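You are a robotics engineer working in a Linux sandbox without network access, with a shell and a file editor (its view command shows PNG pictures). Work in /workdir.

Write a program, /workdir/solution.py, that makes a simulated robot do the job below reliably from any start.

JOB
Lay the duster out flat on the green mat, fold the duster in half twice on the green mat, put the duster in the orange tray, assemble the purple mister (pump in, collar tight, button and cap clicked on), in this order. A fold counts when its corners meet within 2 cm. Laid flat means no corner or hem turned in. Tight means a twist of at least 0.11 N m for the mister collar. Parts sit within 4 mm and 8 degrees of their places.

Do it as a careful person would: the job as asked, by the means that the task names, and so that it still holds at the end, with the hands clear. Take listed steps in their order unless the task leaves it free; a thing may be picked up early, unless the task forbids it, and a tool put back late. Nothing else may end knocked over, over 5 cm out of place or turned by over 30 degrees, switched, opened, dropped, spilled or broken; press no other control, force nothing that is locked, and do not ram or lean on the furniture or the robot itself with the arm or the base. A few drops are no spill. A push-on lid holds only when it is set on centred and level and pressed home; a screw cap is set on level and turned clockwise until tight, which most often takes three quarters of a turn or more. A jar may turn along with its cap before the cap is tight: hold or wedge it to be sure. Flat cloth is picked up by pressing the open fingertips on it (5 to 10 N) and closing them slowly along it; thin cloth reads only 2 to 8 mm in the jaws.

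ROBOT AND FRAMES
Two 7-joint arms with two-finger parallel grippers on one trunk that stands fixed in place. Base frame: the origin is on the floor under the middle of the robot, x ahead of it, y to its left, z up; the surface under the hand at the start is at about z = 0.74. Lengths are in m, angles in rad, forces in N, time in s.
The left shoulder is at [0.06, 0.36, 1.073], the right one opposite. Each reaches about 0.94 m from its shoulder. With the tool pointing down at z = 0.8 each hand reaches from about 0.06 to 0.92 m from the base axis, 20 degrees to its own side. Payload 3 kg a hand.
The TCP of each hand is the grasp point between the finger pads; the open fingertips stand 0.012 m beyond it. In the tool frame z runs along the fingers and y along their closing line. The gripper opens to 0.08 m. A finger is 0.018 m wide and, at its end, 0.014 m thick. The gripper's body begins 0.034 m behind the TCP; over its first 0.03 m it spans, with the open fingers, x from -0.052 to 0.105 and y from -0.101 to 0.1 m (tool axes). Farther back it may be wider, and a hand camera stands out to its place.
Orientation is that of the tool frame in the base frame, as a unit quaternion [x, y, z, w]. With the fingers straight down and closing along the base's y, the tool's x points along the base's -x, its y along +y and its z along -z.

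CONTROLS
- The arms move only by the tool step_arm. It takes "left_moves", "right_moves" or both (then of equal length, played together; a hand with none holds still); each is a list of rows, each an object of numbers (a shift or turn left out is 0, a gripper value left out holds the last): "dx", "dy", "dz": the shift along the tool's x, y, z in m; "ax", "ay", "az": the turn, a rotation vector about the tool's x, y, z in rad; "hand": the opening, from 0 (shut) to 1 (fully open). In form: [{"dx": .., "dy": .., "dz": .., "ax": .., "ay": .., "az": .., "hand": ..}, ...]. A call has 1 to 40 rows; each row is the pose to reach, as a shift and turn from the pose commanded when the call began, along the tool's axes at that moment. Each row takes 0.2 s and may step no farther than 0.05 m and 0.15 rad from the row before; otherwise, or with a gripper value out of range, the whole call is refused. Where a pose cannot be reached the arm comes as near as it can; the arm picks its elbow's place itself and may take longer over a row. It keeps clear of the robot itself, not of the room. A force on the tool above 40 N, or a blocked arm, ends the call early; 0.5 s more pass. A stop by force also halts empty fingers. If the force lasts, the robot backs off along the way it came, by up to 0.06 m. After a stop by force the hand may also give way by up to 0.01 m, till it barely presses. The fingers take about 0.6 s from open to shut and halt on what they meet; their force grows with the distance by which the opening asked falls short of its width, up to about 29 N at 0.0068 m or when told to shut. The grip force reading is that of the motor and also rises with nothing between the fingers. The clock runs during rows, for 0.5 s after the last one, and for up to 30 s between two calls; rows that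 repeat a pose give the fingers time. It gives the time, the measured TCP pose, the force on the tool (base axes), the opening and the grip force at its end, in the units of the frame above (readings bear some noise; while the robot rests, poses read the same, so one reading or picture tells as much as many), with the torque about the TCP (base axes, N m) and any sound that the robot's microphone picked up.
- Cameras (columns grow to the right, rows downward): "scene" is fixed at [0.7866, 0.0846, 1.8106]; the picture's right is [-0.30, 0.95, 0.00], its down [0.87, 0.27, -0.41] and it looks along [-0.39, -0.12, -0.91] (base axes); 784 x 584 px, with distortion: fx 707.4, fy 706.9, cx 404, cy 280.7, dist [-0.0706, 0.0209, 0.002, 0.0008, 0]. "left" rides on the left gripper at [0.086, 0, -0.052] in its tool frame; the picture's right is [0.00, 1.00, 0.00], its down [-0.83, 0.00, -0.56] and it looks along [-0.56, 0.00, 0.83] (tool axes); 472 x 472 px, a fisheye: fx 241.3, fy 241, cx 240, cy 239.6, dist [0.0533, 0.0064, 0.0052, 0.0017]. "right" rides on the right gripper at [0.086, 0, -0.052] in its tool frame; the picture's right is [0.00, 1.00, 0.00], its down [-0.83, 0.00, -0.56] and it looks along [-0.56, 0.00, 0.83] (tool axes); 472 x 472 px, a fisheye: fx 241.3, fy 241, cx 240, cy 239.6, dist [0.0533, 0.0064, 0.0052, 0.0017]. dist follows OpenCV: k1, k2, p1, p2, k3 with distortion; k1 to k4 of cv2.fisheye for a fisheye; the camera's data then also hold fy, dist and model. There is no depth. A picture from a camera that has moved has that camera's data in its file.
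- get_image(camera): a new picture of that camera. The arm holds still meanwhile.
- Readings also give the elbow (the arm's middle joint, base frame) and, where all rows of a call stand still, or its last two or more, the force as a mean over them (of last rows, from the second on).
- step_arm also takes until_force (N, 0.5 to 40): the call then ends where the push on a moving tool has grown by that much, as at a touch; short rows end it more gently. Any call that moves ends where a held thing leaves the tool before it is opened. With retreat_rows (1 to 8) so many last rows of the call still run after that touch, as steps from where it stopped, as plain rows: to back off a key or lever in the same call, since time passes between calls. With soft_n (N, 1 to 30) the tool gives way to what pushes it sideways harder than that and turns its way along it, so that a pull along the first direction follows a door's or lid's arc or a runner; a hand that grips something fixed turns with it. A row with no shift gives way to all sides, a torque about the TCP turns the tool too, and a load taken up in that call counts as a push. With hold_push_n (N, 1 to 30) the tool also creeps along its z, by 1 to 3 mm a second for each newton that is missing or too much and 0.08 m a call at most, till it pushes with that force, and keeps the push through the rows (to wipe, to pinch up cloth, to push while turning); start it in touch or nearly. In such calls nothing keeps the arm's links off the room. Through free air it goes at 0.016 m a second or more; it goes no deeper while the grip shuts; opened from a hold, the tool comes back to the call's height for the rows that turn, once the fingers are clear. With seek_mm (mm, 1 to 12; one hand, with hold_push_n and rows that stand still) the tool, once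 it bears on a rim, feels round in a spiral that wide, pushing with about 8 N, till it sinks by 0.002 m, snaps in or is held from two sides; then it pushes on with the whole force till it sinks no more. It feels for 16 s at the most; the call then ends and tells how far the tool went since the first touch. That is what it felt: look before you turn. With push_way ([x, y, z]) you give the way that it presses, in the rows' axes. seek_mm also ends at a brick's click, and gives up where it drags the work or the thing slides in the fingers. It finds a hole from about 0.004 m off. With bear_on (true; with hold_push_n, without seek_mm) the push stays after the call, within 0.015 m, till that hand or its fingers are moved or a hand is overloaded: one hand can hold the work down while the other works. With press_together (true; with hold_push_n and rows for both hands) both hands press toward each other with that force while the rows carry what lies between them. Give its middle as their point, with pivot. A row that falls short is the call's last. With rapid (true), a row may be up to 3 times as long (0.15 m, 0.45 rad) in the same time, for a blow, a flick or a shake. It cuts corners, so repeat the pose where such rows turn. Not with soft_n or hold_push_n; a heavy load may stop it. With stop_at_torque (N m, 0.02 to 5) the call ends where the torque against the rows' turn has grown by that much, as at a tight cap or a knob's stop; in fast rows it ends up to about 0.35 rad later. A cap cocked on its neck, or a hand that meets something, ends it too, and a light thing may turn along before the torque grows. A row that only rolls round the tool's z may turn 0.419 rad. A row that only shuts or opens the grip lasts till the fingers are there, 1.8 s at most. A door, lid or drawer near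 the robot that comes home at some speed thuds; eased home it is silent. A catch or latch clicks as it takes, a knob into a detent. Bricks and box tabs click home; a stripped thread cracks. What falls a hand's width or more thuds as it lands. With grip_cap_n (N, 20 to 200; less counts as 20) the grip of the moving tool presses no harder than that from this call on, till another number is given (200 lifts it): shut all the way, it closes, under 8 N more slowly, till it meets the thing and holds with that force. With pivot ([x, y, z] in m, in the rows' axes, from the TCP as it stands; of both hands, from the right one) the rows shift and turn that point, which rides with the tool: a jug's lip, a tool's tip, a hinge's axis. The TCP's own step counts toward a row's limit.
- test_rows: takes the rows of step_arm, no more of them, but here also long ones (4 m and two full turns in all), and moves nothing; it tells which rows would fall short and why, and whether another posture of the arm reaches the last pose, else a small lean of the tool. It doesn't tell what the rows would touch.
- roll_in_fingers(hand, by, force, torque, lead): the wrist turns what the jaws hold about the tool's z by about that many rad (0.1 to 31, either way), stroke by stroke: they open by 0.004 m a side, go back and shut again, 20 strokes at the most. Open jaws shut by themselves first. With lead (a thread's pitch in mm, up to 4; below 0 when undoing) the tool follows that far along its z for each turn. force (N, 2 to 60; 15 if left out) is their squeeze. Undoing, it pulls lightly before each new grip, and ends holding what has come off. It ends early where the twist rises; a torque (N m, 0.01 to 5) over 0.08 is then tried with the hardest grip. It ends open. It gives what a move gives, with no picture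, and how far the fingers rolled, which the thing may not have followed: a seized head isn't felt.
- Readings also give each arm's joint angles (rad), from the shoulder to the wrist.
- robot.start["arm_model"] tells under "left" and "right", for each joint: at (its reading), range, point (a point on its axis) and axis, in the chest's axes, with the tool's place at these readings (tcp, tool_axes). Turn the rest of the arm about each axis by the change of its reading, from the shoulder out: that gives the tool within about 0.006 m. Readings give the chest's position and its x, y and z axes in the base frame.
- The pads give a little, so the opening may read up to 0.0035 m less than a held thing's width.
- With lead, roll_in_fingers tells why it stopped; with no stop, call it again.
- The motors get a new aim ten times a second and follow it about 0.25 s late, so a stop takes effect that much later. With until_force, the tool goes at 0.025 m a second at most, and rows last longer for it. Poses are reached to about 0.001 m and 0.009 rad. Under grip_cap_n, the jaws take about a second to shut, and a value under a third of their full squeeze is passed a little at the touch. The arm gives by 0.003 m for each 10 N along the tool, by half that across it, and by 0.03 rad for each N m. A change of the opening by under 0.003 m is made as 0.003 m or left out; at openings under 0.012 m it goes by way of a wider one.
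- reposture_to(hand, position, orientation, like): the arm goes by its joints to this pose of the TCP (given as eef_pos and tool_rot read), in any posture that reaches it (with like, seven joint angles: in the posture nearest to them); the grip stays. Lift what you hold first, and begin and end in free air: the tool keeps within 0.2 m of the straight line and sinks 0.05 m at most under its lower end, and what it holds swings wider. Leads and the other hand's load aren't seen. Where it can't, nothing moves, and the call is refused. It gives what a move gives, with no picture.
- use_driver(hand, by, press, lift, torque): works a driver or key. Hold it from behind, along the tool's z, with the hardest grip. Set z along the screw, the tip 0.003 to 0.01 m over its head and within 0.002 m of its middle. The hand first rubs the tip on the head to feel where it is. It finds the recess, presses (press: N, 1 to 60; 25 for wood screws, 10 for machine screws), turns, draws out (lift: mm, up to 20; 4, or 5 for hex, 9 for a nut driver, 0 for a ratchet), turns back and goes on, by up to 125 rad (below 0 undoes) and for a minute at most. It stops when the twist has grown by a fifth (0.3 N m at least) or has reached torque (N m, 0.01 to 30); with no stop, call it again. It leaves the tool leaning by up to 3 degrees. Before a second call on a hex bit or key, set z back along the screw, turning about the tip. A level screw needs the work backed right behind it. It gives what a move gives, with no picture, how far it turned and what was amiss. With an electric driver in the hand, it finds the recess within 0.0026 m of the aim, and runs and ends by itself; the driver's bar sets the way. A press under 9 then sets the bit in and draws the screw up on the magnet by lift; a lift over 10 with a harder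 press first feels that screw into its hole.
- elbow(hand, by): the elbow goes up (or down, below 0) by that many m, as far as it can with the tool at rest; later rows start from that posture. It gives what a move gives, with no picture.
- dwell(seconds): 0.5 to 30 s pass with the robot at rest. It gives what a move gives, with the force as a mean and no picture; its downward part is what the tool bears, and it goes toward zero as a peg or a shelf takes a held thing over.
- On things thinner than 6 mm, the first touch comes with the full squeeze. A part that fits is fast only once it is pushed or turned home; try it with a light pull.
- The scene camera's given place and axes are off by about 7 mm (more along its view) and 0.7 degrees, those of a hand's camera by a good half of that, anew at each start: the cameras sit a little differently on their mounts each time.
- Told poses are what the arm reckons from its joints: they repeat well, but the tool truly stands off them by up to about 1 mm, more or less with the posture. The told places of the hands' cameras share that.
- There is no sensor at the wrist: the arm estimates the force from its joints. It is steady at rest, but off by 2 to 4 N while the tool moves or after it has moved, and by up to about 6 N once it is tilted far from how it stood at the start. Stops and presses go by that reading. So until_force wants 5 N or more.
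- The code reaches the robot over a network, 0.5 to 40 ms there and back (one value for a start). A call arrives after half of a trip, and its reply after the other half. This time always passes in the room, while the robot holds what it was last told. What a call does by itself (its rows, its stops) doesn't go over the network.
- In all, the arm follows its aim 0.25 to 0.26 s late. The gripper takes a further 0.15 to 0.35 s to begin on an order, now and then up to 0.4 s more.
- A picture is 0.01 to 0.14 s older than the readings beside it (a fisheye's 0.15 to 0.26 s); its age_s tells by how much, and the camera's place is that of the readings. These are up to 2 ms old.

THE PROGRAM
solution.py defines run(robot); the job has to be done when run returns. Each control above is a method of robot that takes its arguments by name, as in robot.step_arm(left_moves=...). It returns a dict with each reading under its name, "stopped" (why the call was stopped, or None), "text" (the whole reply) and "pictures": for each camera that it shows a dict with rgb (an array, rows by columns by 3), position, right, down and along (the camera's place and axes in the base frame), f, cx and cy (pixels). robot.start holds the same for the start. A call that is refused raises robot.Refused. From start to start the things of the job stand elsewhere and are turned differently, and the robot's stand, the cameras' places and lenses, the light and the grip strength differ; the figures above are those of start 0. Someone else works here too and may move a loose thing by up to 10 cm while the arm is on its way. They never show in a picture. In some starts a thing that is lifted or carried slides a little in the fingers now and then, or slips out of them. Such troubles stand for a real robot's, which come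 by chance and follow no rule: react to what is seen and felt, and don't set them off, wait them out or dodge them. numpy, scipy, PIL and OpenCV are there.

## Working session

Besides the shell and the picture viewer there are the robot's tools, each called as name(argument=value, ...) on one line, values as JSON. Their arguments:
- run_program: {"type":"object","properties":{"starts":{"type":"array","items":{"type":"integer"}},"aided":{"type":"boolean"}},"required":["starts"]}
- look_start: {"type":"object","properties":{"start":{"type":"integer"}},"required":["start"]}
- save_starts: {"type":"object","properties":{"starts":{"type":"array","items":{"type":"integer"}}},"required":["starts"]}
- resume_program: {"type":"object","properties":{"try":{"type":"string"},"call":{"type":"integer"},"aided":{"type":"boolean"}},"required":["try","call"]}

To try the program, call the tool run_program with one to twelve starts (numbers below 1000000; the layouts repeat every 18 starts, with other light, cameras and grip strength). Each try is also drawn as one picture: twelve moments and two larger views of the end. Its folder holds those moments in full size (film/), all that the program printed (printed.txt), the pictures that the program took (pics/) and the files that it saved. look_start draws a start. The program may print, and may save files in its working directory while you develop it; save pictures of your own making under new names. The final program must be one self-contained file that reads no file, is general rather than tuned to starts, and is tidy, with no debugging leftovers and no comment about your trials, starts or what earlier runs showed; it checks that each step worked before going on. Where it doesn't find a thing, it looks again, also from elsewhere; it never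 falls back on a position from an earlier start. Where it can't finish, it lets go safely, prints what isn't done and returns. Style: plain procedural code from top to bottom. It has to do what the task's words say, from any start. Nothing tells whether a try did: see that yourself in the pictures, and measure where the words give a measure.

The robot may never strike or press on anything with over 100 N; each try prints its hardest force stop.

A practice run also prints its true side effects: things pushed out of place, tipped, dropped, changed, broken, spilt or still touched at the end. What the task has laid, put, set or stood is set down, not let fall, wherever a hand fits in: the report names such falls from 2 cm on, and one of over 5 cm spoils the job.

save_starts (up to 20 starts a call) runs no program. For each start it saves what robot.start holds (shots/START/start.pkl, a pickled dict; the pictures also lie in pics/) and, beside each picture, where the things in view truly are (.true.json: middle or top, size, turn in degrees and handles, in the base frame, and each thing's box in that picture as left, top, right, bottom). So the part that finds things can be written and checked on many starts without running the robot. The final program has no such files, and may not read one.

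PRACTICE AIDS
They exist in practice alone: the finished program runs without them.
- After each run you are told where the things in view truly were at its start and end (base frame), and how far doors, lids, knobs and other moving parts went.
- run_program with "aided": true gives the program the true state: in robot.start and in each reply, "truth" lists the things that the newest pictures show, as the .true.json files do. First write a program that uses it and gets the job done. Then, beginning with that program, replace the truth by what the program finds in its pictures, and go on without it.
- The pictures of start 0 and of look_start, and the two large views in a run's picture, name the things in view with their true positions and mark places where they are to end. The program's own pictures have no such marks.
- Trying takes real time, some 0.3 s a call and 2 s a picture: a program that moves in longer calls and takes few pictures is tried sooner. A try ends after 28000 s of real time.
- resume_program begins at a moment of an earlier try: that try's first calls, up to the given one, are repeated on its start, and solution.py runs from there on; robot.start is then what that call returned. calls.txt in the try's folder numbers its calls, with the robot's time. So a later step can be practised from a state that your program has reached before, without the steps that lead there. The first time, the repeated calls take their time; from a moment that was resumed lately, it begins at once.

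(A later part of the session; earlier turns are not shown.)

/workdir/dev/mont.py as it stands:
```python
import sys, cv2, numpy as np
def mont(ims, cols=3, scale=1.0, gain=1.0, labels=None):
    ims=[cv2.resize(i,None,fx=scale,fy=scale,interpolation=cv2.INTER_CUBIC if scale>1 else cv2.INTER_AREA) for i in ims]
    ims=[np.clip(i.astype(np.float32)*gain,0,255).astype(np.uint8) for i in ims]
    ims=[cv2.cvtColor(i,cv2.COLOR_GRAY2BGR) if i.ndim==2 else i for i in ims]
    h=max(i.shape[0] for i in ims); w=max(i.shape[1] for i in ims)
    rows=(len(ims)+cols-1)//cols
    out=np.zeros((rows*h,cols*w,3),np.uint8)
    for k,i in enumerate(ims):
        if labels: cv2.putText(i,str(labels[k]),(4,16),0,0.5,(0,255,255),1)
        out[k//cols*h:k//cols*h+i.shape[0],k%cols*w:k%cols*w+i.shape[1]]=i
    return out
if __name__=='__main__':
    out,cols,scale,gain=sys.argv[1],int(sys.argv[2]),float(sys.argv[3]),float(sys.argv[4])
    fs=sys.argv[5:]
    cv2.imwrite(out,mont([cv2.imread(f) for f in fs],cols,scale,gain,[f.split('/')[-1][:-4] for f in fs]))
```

```bash
cd /workdir && cat src/50_cloth_move.py; cat dev/devhead.py; cat dev/e13.py
```

```text
# ---------------------------------------------------------------- handling the duster

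DUSTER = 0.30                   # its side
INSET = 0.038                   # a corner is pinched this far in from its tip
PINCH_OPEN = 0.038
TOUCH = MAT_TOP + TIP + 0.002   # the TCP's height with the fingertips on one layer
LIGHT = (0.002, 0.0, -0.002, -0.003)
FIRM = (-0.003, -0.0035, -0.004)
CLUTTER = (0.812, 0.9)          # left and right of the mat the hands stay above these heights


def at_mat(x, y):
    mat = now["mat"]
    return mat[:2] + x * heading(mat[2]) + y * heading(mat[2] + np.pi / 2)


def overhang(q):
    """How far the low parts of the hand stand out over the mat's sides."""
    points = body_points(q)
    across = (points[:, :2] - now["mat"][:2]) @ heading(now["mat"][2] + np.pi / 2)
    return float(np.max(np.abs(across) * (points[:, 2] < np.where(across > 0, *CLUTTER)))) - now["mat"][3]


def reachable(hand, q):
    """The pose, leaning as far as the arm needs, and raised so that the hand's body clears the mat."""
    q = leaned_to_reach(hand, q)
    return shifted(q, [0, 0, max(0.0, MAT_TOP + 0.012 - body_points(q)[:, 2].min())])


def pinch_pose(hand, xy, yaw, pitches=(0.0, 0.12, -0.12, 0.25, -0.25, 0.4), either_way=False):
    """The pose nearest to this yaw in which the hand can pinch at xy; None if there is none."""
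    for off in (0.0, 0.15, -0.15, 0.3, -0.3, 0.5, -0.5, 0.75, -0.75, 1.0, -1.0, 1.3, -1.3):
        for pitch in pitches:
            poses = [unwound(hand, pose(xy, TOUCH, yaw + off + more, pitch)) for more in (0.0, np.pi)[:1 + either_way]]
            for q in sorted(poses, key=lambda q: abs(q[3] - middle_yaw(hand, q))):
                if can_reach(hand, q) and overhang(q) < 0.022:
                    return q
    return None


def holding(hands, least=0.0009):
    return all(least < opening(hand) < 0.02 for hand in hands)


def pinch(poses, heights, width=PINCH_OPEN, least=0.0017, slack=0.0):
    """Set the open fingertips on the cloth and close them, at each of these heights in turn till all hands have cloth."""
    if any(q is None for q in poses.values()):
        return False
    if travel({hand: shifted(q, [0, 0, 0.04]) for hand, q in poses.items()}, widths=dict.fromkeys(poses, width), rest=1):
        return False
    middle = np.mean([q[:3] for q in poses.values()], 0)
    empty = list(poses)
    for number, height in enumerate(heights):
        if number:
            set_jaws(dict.fromkeys(empty, width))
        else:
            follow({hand: [shifted(poses[hand], [0, 0, 0.012])] for hand in empty}, 0.03, 0.14)
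        drawn = {hand: shifted(q, slack * unit(middle - q[:3])) for hand, q in poses.items()}
        follow({hand: [shifted((drawn if number else poses)[hand], [0, 0, height]), shifted(drawn[hand], [0, 0, height])]
                for hand in empty}, 0.005, 0.14)
        if set_jaws(dict.fromkeys(empty, 0.0))["stopped"]:
            set_jaws(dict.fromkeys(empty, 0.0))
        log("PINCH", height, [(hand, float(tool(hand)[2].round(4)), opening(hand), now[hand + "_force"][2]) for hand in empty])  #dev
        empty = [hand for hand in poses if not holding([hand], least)]
        if not empty:
            break
    return holding(poses)


def lift(hands, by=0.08):
    return follow({hand: [leaned_to_reach(hand, shifted(tool(hand), [0, 0, by]))] for hand in hands}, 0.04, 0.14)


def let_go(hands, width=0.04):
    set_jaws(dict.fromkeys(hands, width))
    lift(hands)


def look_at_duster():
    travel({"right": parking("right")})
    return cloth_view(look_from("left", view_pose("left", now["mat"][:2], 1.14, 0.0, 0.4)))


def hanging_shape(shots, top):
    """The points under the hand at which all the pictures show the duster."""
    line = np.arange(-0.15, 0.15, 0.004)
    points = np.stack(np.meshgrid(top[0] + line, top[1] + line, top[2] - np.arange(0.1, 0.42, 0.004), indexing="ij"), -1)
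    votes, empty = 0, False
    for shot in shots:
        red, blue, _ = tints(shot["rgb"])
        woven = grown(closed(opened((red > 0.3) & (blue > -0.2) & (blue < 0.25), 1), 13), 1)
        pixels = project(shot, points)
        seen, hit = in_sight(shot, pixels), sample(woven.astype(np.uint8), pixels) > 0
        votes, empty = votes + (seen & hit), empty | (seen & ~hit)
    labels, count = ndimage.label((votes >= 2) & ~empty, np.ones((3, 3, 3)))
    sizes = np.bincount(labels.ravel())[1:]
    return points[labels == 1 + np.argmax(sizes)] if count and sizes.max() > 300 else None


def take_lowest_corner():
    """The left hand hangs the duster up and the right one takes its lowest point, which is a corner."""
    top = leaned_to_reach("left", pose(at_mat(-0.05, 0.0), 1.36, -1.2))
    move("left", shifted(tool("left"), [0, 0, 0.12]), top, step=0.06)
    shots = []
    for yaw in (0.6, 2.1, 1.35):
        swing("right", view_pose("right", top[:2], 1.13, yaw, -0.75, 0.28))
        set_jaws({"right": FULL_OPEN})
        shots.append(picture("right"))
    shape = hanging_shape(shots, top)
    if shape is None:
        return False
    lowest = shape[:, 2].min()
    grip = shape[np.abs(shape[:, 2] - lowest - 0.022) < 0.005].mean(0)
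    log("HANG", top[:3], "lowest", shape[shape[:, 2] < lowest + 0.003].mean(0), "grip", grip, truth("duster"))  #dev
    goal = pose(grip[:2], grip[2], 1.7, -1.3)
    swing("right", shifted(goal, np.r_[-0.11 * heading(1.7), -0.01]))
    creep("right", shifted(goal, np.r_[-0.02 * heading(1.7), -0.01]), goal, rest=1)
    picture("right")  #dev
    set_jaws({"right": 0.0})
    log("TAKEN", opening("left"), opening("right"), truth("duster"))  #dev
    return holding(HANDS)


def held_pair(middle, way, z, span, turn=np.pi / 2, pitch=0.0):
    """The two hands' poses, side by side and facing this way."""
    return {hand: reachable(hand, pose(middle + SIDE[hand] * span / 2 * heading(way + np.pi / 2), z, way - SIDE[hand] * turn, pitch))
            for hand in HANDS}


def move_pair(steps, *limits, **options):
    return follow({hand: [unwound(hand, step[hand]) for step in steps] for hand in HANDS}, *limits, **options)


def laying_arc(start, end, high, low):
    """Places and heights along which hanging cloth is drawn onto a top, its lower end first and always a little taut."""
    return [(start + (end - start) * share, low + (high - low) * (1 - share ** 1.5)) for share in np.linspace(0.0, 1.0, 12)]


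def lay_down(start, end, way, high, low, span, turn=np.pi / 2, pitch=0.0):
    """Both hands hang the duster up and draw it onto the mat. Tells whether they still hold it."""
    arc = [held_pair(middle, way, z, span, turn, pitch) for middle, z in laying_arc(start, end, high, low)]
    ready = [held_pair(middle, way, high + 0.04, span, turn, pitch) for middle in ((2 * start + end) / 3, start)]
    stop = move_pair(ready + arc[:1], 0.05, 0.2, rest=2)
    log("READY", stop, opening("left"), opening("right"), truth("duster"))  #dev
    if stop or not holding(HANDS):
        return False
    stop = move_pair(arc[1:], 0.045, 0.14)
    log("LAID", stop, opening("left"), opening("right"), truth("duster"))  #dev
    return not stop and holding(HANDS)


def give_up_grips():
    """Lower whatever the hands hold onto the middle of the mat, and let go."""
    for hand in ("right", "left"):
        if holding([hand]) and not (hand == "right" and holding(["left"])):
            other = "left" if hand == "right" else "right"
            travel({other: parking(other)}, 1.08)
            yaw = -SIDE[hand] * 1.2
            move(hand, *(reachable(hand, pose(at_mat(x, 0.0), z, yaw)) for x, z in ((0.06, 1.17), (0.04, 1.0), (-0.08, 0.8))), step=0.05)
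        let_go([hand])


def take_any_edge(view, attempt):
    depth = ndimage.distance_transform_edt(view["mask"]) * view["cell"]
    places = cell_places(view)
    middle, ring = places[view["mask"]].mean(0), places[np.abs(depth - 0.024) < 0.001]
    spot = ring[np.argmax((ring - middle) @ heading((2.2, 1.0, 3.3, 0.2)[attempt % 4]))]
    return pinch({"left": pinch_pose("left", spot, bearing(middle - spot), either_way=True)}, LIGHT, 0.03)


def take_second_corner():
    """Laid down by both hands, the duster is a triangle. Its tip is the corner next to the right hand's."""
    span = np.clip(np.linalg.norm(tool("left")[:3] - tool("right")[:3]), 0.22, 0.3)
    side = span / 2 - 0.11
    move_pair([held_pair(at_mat(-0.02, side), 0.0, 1.15, span)], 0.05, 0.2)
    if not lay_down(at_mat(0.14, side), at_mat(-0.14, side), 0.0, 1.01, 0.8, span):
        return False
    set_jaws({"left": 0.04})
    follow({"left": [shifted(tool("left"), [0, 0, 0.1])], "right": [pose(at_mat(-0.14, -0.11), 0.815, np.pi / 2, 0.0, 0.0) + [0, 0, 0, 0, 0.1, -0.35]]}, 0.04, 0.14)
    view = cloth_view(look_from("left", view_pose("left", at_mat(0.0, 0.09), 1.14, -0.3, 0.4)))
    if view is None:
        return False
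    tips = [cloth_tip(view, way) for way in (0.0, 0.35, 0.7)]
    tip, inward, angle = next((tip for tip in tips if np.linalg.norm(tip[0] - tool("right")[:2]) > 0.2), tips[-1])
    log("APEX", now["npic"], tip, inward, angle, np.linalg.norm(tip - tool("right")[:2]), truth("duster"))  #dev
    return pinch({"left": pinch_pose("left", tip + INSET * inward, bearing(inward))}, LIGHT) and not lift(HANDS, 0.1)


def take_third_corner():
    """The corner that hangs under the left hand is laid out smooth, and the right hand takes that one instead."""
    way = np.pi / 4
    if not lay_down(at_mat(-0.115, -0.06), at_mat(0.015, 0.07), way, 1.03, 0.89, 0.22, 2.2):
        return False
    set_jaws({"right": 0.04})
    follow({"left": [pose(at_mat(-0.035, 0.2), 0.86, -np.pi / 2), pose(at_mat(-0.035, 0.235), 0.835, -np.pi / 2, -0.1)],
            "right": [reachable("right", shifted(tool("right"), [0, 0, 0.06])), reachable("right", pose(at_mat(0.05, -0.1), 0.98, 2.2))]}, 0.03, 0.14)
    view = cloth_view(look_from("right", view_pose("right", at_mat(-0.12, 0.02), 1.03, 1.2, 0.3, 0.13)))
    if view is None:
        return False
    tip, inward, angle = cloth_tip(view, np.pi + 0.15)
    log("THIRD", now["npic"], tip - now["mat"][:2], inward, angle, np.linalg.norm(tip - tool("left")[:2]), truth("duster"))  #dev
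    creep("left", shifted(tool("left"), 0.03 * unit(np.r_[tip, MAT_TOP] - tool("left")[:3])))
    return pinch({"right": pinch_pose("right", tip + INSET * inward, bearing(inward))}, FIRM) and not lift(HANDS, 0.1)


def take_near_corners(corners):
    poses = {hand: pinch_pose(hand, tip + INSET * inward, bearing(inward)) for hand, (tip, inward, _) in zip(HANDS, corners)}
    return pinch(poses, FIRM, slack=0.014) and not lift(HANDS, 0.1)


def spread_out():
    """Held by two neighbouring corners, the duster is drawn onto the mat, and the pinched corners are smoothed out."""
    end, span, turn = at_mat(-0.135, 0.012), 0.225, np.pi / 4
    if not lay_down(at_mat(min(0.2, 0.845 - now["mat"][0]), 0.012), end, 0.0, 1.03, TOUCH + 0.006, span, turn):
        return False
    move_pair([held_pair(end, 0.0, TOUCH - 0.001, span, turn)], 0.004, 0.14)
    set_jaws(dict.fromkeys(HANDS, PINCH_OPEN))
    log("OPENED", truth("duster"))  #dev
    move_pair([held_pair(end - 0.004 * heading(0.0), 0.0, z, span + 0.036, turn) for z in (TOUCH - 0.001, TOUCH + 0.012)], 0.005, 0.14)
    lift(HANDS)
    return True


def fold_up(corners, middle, way, pitches, width, least, layers):
    """Both hands lift the middle line, so that the halves hang together, and lay them down drawing backward from this way."""
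    tips = np.array([corner[0] for corner in corners])
    ends = {"left": (tips[0] + tips[3]) / 2, "right": (tips[1] + tips[2]) / 2}
    across = unit(ends["left"] - ends["right"])
    poses = {hand: pinch_pose(hand, ends[hand] - SIDE[hand] * 0.017 * across, bearing(-SIDE[hand] * across), pitches) for hand in HANDS}
    log("FOLD", poses)  #dev
    if not pinch(poses, FIRM, width, least):
        return False
    log("GRIPPED", truth("duster"))  #dev
    span = np.linalg.norm((poses["left"] - poses["right"])[:2])
    hang = MAT_TOP + TIP + (DUSTER - width) / 2
    end, low = middle - (DUSTER / 4 - width / 2) * heading(way), TOUCH + 0.002 * layers + 0.002
    if lift(HANDS, hang - TOUCH + 0.03) or not lay_down(end + 0.165 * heading(way), end, way, hang + 0.008, low, span, pitch=pitches[0]):
        return False
    set_jaws(dict.fromkeys(HANDS, 0.03))
    if now.get("sweep"):
        move_pair([held_pair(end - 0.03 * heading(way), way, low, span, pitch=pitches[0])], 0.015, 0.14)
    lift(HANDS)
    return True


import time, pickle, os, sys
def log(*a):
    with open('log.txt', 'a') as f: print(*a, file=f)
def truth(name):
    d = [x for x in now.get('truth', []) if x['name'] == name]
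    return d[0] if d else None
def log_call(control, arguments, reply, started):
    now['calls'] = now.get('calls', 0) + 1
    with open('moves.pkl', 'ab') as f: pickle.dump((control, arguments, {k: v for k, v in reply.items() if k.startswith(('left_', 'right_', 'time', 'stopped'))}), f)
    if control == 'get_image':
        log(f"#{now['calls']} image {arguments['camera']} -> p{now.get('npic', 0) + 1:03d}"); return
    hs = [h for h in HANDS if h + '_moves' in arguments or arguments.get('hand') == h]
    opts = {k: v for k, v in arguments.items() if not k.endswith('_moves') and k != 'rapid'}
    n = max([len(v) for k, v in arguments.items() if k.endswith('_moves')] + [0])
    s = f"#{now['calls']} t={now['time']:.1f} ({time.time() - started:.0f}s) {control if control != 'step_arm' else ''} n{n} {opts or ''}"
    for h in hs:
        s += f" {h[0].upper()} {np.round(tool(h)[:3], 4).tolist()} {np.round(tool(h)[3:], 2).tolist()} F{now[h + '_force']} w{opening(h)} J{np.round(now[h + '_joint angles'], 1).tolist()}"
    extra = [l for l in reply['text'].split('\n') if not l.startswith(('time', 'left_', 'right_', 'chest', 'left joints', 'right joints', 'truth'))]
    log(s, ('| ' + ' '.join(extra)[:260]) if extra else '')
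def keep_picture(shot):
    now['npic'] = now.get('npic', 0) + 1
    pickle.dump(dict(shot, truth=now.get('truth'), mat=now.get('mat'), mount=now.get('mount'), call=now['calls']), open(f"p{now['npic']:03d}.pkl", 'wb'))
def begin(robot):
    now.clear(); now.update({k: v for k, v in robot.start.items() if k != 'pictures'}, robot=robot)
def start_number():
    return int(os.getcwd().split('start')[-1])
def restore(run, n):
    p = pickle.load(open(f'/workdir/runs/{run}/p{n:03d}.pkl', 'rb')); now['mat'] = p['mat']; now['mount'] = p['mount']
def show(tag,way=0.0):
    v=look_at_duster()
    c=cloth_corners(v,way)
    log('LOOK',now['npic'],tag,'call',now['calls'],'t',now['time'],round(cloth_area(v)/0.09,3),side_lengths(c),np.round([x[2] for x in c],2),truth('duster'))
    return v,c
def to_tray(c,k):
    tips=np.array([x[0] for x in c]); edge=(tips[0]+tips[1])/2; inward=unit(tips.mean(0)-edge)
    travel({'left':parking('left')})
    if k%4<2: q=pinch_pose('right',edge+0.012*inward,bearing(inward)-np.pi/2,(0.0,0.15,0.3,0.45)); hs=(0.003,0.0)
    else: q=pinch_pose('right',edge+0.016*inward,bearing(inward)+np.pi,(0.0,0.15,0.3)); hs=(0.0,-0.002)
    log('CARRY',q)
    if not pinch({'right':q},hs,0.05,0.003): return
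    lift(['right'],0.2); log('LIFTED',opening('right'),truth('duster'))
    t=now['tray']; way=wrap(4*np.radians(t['yaw']))/4; c=np.array(t['top'][:2]); y=heading(way+np.pi/2)
    yaw=q[3]+wrap(way-np.pi/2-bearing(inward))
    arc=[reachable('right',pose(m,z,yaw)) for m,z in laying_arc(c-0.085*y,c+0.056*y,0.895,0.768)]
    move('right',leaned_to_reach('right',shifted(pose(c-0.085*y,0.895,yaw),[0,0,0.07])),step=0.04)
    creep('right',arc[0],rest=2); log('OVER',opening('right'),truth('duster'))
    creep('right',*arc[1:])
    set_jaws({'right':0.025}); lift(['right'],0.1)
    look_from('right',view_pose('right',c,1.05,np.pi,0.4))
    log('TRAY',now['npic'],truth('duster'))
def run(robot):
    begin(robot); k=start_number(); now['sweep']=k%2; now['tray']=truth('duster tray')
    find_mat(robot.start)
    passes=0
    for attempt in range(4):
        v,c=show('flat?')
        s=side_lengths(c)
        if s.min()>0.288 and cloth_area(v)>0.94*0.09: break
        if attempt==3: return
        if s[0]>0.29 and cloth_area(v)>0.75*0.09 and all(abs(x[2]-1.6)<0.4 for x in c[:2]) and passes<1:
            passes+=1; ok=take_near_corners(c); log('PAIR',ok)
        else:
            passes=0
            for f in (lambda:take_any_edge(v,attempt),take_lowest_corner,take_second_corner,take_third_corner):
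                ok=f()
                if not ok: log('MISS',f.__name__); break
        if not(ok and spread_out()): give_up_grips()
    if not fold_up(c,at_mat(-0.025,-0.005),np.pi/4,(0.12,0.25,0.0),0.04,0.0017,2):
        log('MISS fold1'); give_up_grips(); show('f1fail'); return
    v,c=show('fold1',-np.pi/4)
    if not fold_up(c,at_mat(0.0,0.0),-np.pi/4,(-0.3,-0.2),0.05,0.003,4):
        log('MISS fold2'); give_up_grips(); show('f2fail'); return
    v,c=show('fold2',-np.pi/4)
    to_tray(c,k)
```

```bash
cd /workdir && cat dev/e14.py dev/sumc.py dev/lg.sh dev/tops.py dev/off.py; ls runs | tail -5; grep -n "step_arm\|^#" runs/018_start10/log.txt | sed -n 1,24p | cut -c1-170
```

```text
def corners(): return np.array(truth('duster')['own_corners'])
def test(tag,xy,yaw,width,depth=-0.002,roll=0.0,steps=(0.66,0.33),pitch=0.0):
    q=unwound('left',pose(xy,TOUCH,yaw,pitch,roll))
    move('left',shifted(q,[0,0,0.05]),width=width,rest=2)
    c0=corners()
    creep('left',shifted(q,[0,0,0.01]))
    creep('left',shifted(q,[0,0,depth]),step=0.004)
    f0=now['left_force'][2]; z0=tool('left')[2]; t0=now['time']; n0=now.get('npic',0)+1
    for s in steps: set_jaws({'left':width*s}); picture('left')
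    r=set_jaws({'left':0.0})['stopped']
    if r: set_jaws({'left':0.0})
    w=opening('left'); t1=now['time']; f1=now['left_force'][2]
    picture('left')
    creep('left',shifted(q,[0,0,0.025]),rest=1); w2=opening('left'); picture('left'); top=truth('duster')['top_z']
    creep('left',shifted(q,[0,0,0.01])); creep('left',shifted(q,[0,0,depth]),step=0.004)
    set_jaws({'left':width}); t2=now['time']
    creep('left',shifted(q,[0,0,0.04])); picture('left')
    log('TEST',tag,n0,width,'z',z0.round(4),f0,f1,'dt',round(t1-t0,1),'stop',bool(r),'w',w,w2,'top',top,'moved',((corners()-c0)*1000).round().astype(int).tolist())
def run(robot):
    begin(robot); restore('015_start10',16)
    c=corners()[:,:2]; ex=unit(c[3]-c[2]); ey=np.array([-ex[1],ex[0]]); a=bearing(ex)
    travel({'left':pose(c[3]-0.1*ex,0.85,a-np.pi)})
    test('faredge',c[3]-0.12*ey-0.022*ex,a-np.pi/2,0.06,roll=0.0)
    test('lefthem',(c[2]+c[3])/2-0.016*ey,a-np.pi/2,0.06,pitch=0.12)
    c=corners()[:,:2]
    test('corner3',c[3]-0.014*ey-0.04*ex,a-np.pi/2,0.056,pitch=0.12)
    v=look_at_duster(); log('LOOK',now['npic'],truth('duster'))
import re,subprocess,sys
run=sys.argv[1]; a=[]; n=int(sys.argv[2]); pat=sys.argv[3]
for k in sys.argv[4:]:
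    t=open(f'/workdir/runs/{run}_start{k}/log.txt').read()
    ns=re.findall(r'^(?:%s) (\d+)'%pat,t,re.M)[1:n+1]
    ns+=['0']*(n-len(ns))
    a.append(f'{run}_start{k}:'+','.join(ns))
    ev=[]
    for l in t.split('\n'):
        if l.startswith('PINCH'): ev.append('p'+l.split()[1].replace('0.00','')+':'+'/'.join(x[3:] for x in re.findall(r"', [\d.]+, (0\.\d+),",l)))
        elif l.startswith('LOOK'): ev.append('\n   L'+' '.join(l.split()[1:3])+' #'+l.split()[4]+' t'+l.split()[6].split('.')[0]+' a'+l.split()[7])
        elif l.startswith(('APEX','THIRD','TRAY')): ev.append(l[0]+l.split()[1])
        elif l.startswith(('LAID','READY')): ev.append(l[0].lower()+':'+'/'.join(x[3:] for x in re.findall(r' (0\.\d+)',l.split('{')[0])[:2])+('' if ' None ' in l[:12] else '!'))
        elif l.startswith('TAKEN'): ev.append('C'+l.split()[2][3:])
        elif l.startswith(('MISS','PAIR','REFUSED','NO POS')): ev.append(l[:26].split('[')[0].split('{')[0])
        elif 'stopped in' in l: ev.append('STOP')
    print(k,' '.join(ev))
subprocess.run(['python3','dev/tops.py',str(n),str(min(0.6,3.3/n))]+a)
#!/bin/bash
# usage: lg.sh run [pattern]  -> non-call lines of the log, truth shortened
grep -v '^#' runs/$1/log.txt | python3 -c "
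import sys,re
for l in sys.stdin:
    l=re.sub(r\"\{'name': 'duster'.*?'own_corners': (\[\[.*?\]\]), 'lies_open': ([0-9.]+).*?\}\",r'\1 \2',l.rstrip())
    l=re.sub(r'(\d\.\d{3})\d+',r'\1',l); l=re.sub(r' +',' ',l).replace('array','')
    print(l[:${3:-330}])
" | grep -E "${2:-.}"
exec(open('/workdir/dev/off.py').read())
def draw_top(p, half=0.24):
    v=cloth_view(p)
    if v is None: return np.zeros((480,480,3),np.uint8)
    im=bgr(v['rgb'],200/np.percentile(v['rgb'][v['mask']],97))
    cv2.polylines(im,[outline(v['mask']).astype(np.int32)],True,(255,255,255),1)
    d=truth('duster')
    im=np.ascontiguousarray(im[::-1,::-1]); n=im.shape[0]-1
    P=lambda c: tuple(int(n-x) for x in to_cells(v,c))
    if os.environ.get('TIPS'):
        for t in cloth_tips(v):
            for w in ('ahead','behind'): cv2.line(im,P(t['at']),P(t['at']+0.05*t[w]),(0,255,0) if is_corner(t) else (0,140,255) if is_corner(t,1.6) else (255,0,255),2)
        for e in cloth_edges(v):
            if e['length']>0.12: cv2.putText(im,f"{e['length']*1000:.0f}/{e['stray']*1000:.0f}",P((e['tips'][0]['at']+e['tips'][1]['at'])/2+[0,0.04]),0,0.7,(255,255,255),2)
    if d:
        for i,c in enumerate(d['own_corners']):
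            q=P(c); cv2.circle(im,q,4,(255,255,0),-1); cv2.putText(im,f'{i}:{(c[2]-0.743)*1000:.0f}',(q[0]+5,q[1]),0,0.6,(0,255,255),2)
    k=int(290-half*1000)
    return im[k:-k,k:-k].copy()
if __name__=='__main__':
    if os.path.exists('/workdir/v/a.png'): os.remove('/workdir/v/a.png')
    ims=[];lab=[]
    for a in sys.argv[3:]:
        run,ns=a.split(':')
        for n in ns.split(','):
            if os.path.exists(f'/workdir/runs/{run}/p{int(n):03d}.pkl'): ims.append(draw_top(load(run,int(n)))); lab.append(f'{run[9:]}:{n}')
            elif n=='0': ims.append(np.zeros((480,480,3),np.uint8)); lab.append('')
    cv2.imwrite('/workdir/v/a.png',mont(ims,int(sys.argv[1]),float(sys.argv[2]),1,lab))
"""exec this for offline work"""
import sys, glob
sys.path.insert(0, '/workdir/dev')
exec(open('/workdir/dev/devhead.py').read() + ''.join(open(f).read() for f in sorted(glob.glob('/workdir/src/*.py'))))
from mont import mont
def log(*a): print(*a)
np.set_printoptions(suppress=True, linewidth=200)
def load(run, n):
    p = pickle.load(open(f'/workdir/runs/{run}/p{n:03d}.pkl', 'rb'))
    if p.get('mount'): now['mount'] = p['mount']
    if p.get('mat') is not None: now['mat'] = p['mat']
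    now['truth'] = p.get('truth') or []
    return p
def bgr(rgb, gain=1.0): return np.ascontiguousarray(np.clip(rgb[..., ::-1] * float(gain), 0, 255).astype(np.uint8))
017_start4
017_start5
017_start7
017_start9
018_start10
1:#1 t=173.4 (5s) reposture_to n0 {'hand': 'left', 'position': [0.6428801770673538, 0.2802386064875795, 0.98], 'like': [0.08593755291566232, 0.21983510628105687, 0.052156
2:#2 t=175.1 (1s)  n2  L [0.643, 0.2795, 0.8501] [-3.27, 0.0, -0.0] F[1.4, -1.5, -0.1] w0.08 J[0.1, 0.4, 0.1, 2.1, -0.0, 0.6, -3.1] 
3:#3 t=177.2 (2s)  n8  L [0.7037, 0.1515, 0.8076] [-1.71, 0.0, -0.0] F[0.4, -1.6, 0.8] w0.06 J[0.5, 0.8, -0.2, 1.7, 0.2, 0.7, -1.5] 
4:#4 t=178.1 (2s)  n2  L [0.7044, 0.1511, 0.767] [-1.7, -0.0, 0.0] F[-1.2, 0.2, 0.0] w0.06 J[0.5, 0.8, -0.2, 1.6, 0.2, 0.7, -1.5] 
5:#5 t=179.2 (2s)  n3  L [0.7049, 0.1512, 0.7572] [-1.71, 0.0, 0.0] F[-0.3, -1.9, 3.9] w0.0601 J[0.5, 0.9, -0.2, 1.6, 0.2, 0.7, -1.5] 
6:#6 t=180.3 (2s)  n1  L [0.7036, 0.1509, 0.7569] [-1.71, 0.0, 0.0] F[-2.8, 0.1, 5.0] w0.0382 J[0.5, 0.9, -0.2, 1.6, 0.2, 0.7, -1.5] 
7:#7 image left -> p001
8:#8 t=181.7 (3s)  n1  L [0.7038, 0.1506, 0.7569] [-1.7, -0.0, 0.01] F[-2.0, -1.4, 4.5] w0.0191 J[0.5, 0.9, -0.2, 1.6, 0.2, 0.7, -1.5] 
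9:#9 image left -> p002
10:#10 t=187.2 (13s)  n1  L [0.7039, 0.1504, 0.757] [-1.71, 0.0, 0.0] F[-3.3, -2.4, 4.8] w0.0029 J[0.5, 0.9, -0.2, 1.6, 0.2, 0.7, -1.5] 
11:#11 image left -> p003
12:#12 t=188.2 (2s)  n2  L [0.704, 0.1514, 0.7797] [-1.71, -0.0, -0.0] F[-0.4, -0.6, 0.9] w0.0029 J[0.5, 0.8, -0.2, 1.7, 0.2, 0.7, -1.5] 
13:#13 image left -> p004
14:#14 t=188.9 (2s)  n1  L [0.7046, 0.1513, 0.7676] [-1.71, -0.0, -0.0] F[-0.8, -2.0, 1.2] w0.0029 J[0.5, 0.8, -0.2, 1.7, 0.2, 0.7, -1.5] 
15:#15 t=190.2 (4s)  n4  L [0.705, 0.1509, 0.7572] [-1.71, -0.0, -0.0] F[-3.2, 0.6, 6.3] w0.0029 J[0.5, 0.9, -0.2, 1.6, 0.2, 0.7, -1.5] 
16:#16 t=192.2 (5s)  n1  L [0.7052, 0.1509, 0.7576] [-1.71, -0.0, -0.0] F[-1.4, -0.8, 2.0] w0.0597 J[0.5, 0.9, -0.2, 1.6, 0.2, 0.7, -1.5] 
17:#17 t=193.8 (3s)  n2  L [0.7039, 0.1506, 0.7938] [-1.7, 0.0, 0.01] F[0.3, -1.2, 1.1] w0.0598 J[0.5, 0.8, -0.2, 1.7, 0.2, 0.7, -1.5] 
18:#18 image left -> p005
20:#19 t=195.4 (1s)  n5  L [0.5942, 0.2703, 0.8063] [-1.71, 0.12, -0.02] F[-0.3, -0.4, -0.5] w0.0598 J[0.5, 0.5, -0.3, 2.2, 0.1, 0.5, -1.5] 
21:#20 t=196.3 (1s)  n2  L [0.5936, 0.2713, 0.7671] [-1.7, 0.12, -0.01] F[-0.6, -0.7, 1.3] w0.0598 J[0.5, 0.6, -0.3, 2.2, 0.1, 0.4, -1.5] 
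22:#21 t=197.6 (3s)  n4  L [0.5942, 0.2703, 0.7581] [-1.7, 0.12, -0.02] F[-5.4, 3.0, 15.2] w0.0598 J[0.5, 0.6, -0.3, 2.2, 0.1, 0.4, -1.5] 
23:#22 t=199.5 (6s)  n1  L [0.5943, 0.27, 0.7582] [-1.7, 0.12, -0.02] F[0.2, -1.3, 8.4] w0.0393 J[0.5, 0.6, -0.3, 2.2, 0.1, 0.4, -1.5] 
24:#23 image left -> p006
25:#24 t=201.3 (4s)  n1  L [0.5943, 0.2699, 0.7581] [-1.7, 0.11, -0.02] F[-1.6, -1.0, 9.7] w0.0193 J[0.5, 0.6, -0.3, 2.2, 0.1, 0.4, -1.5] 
```

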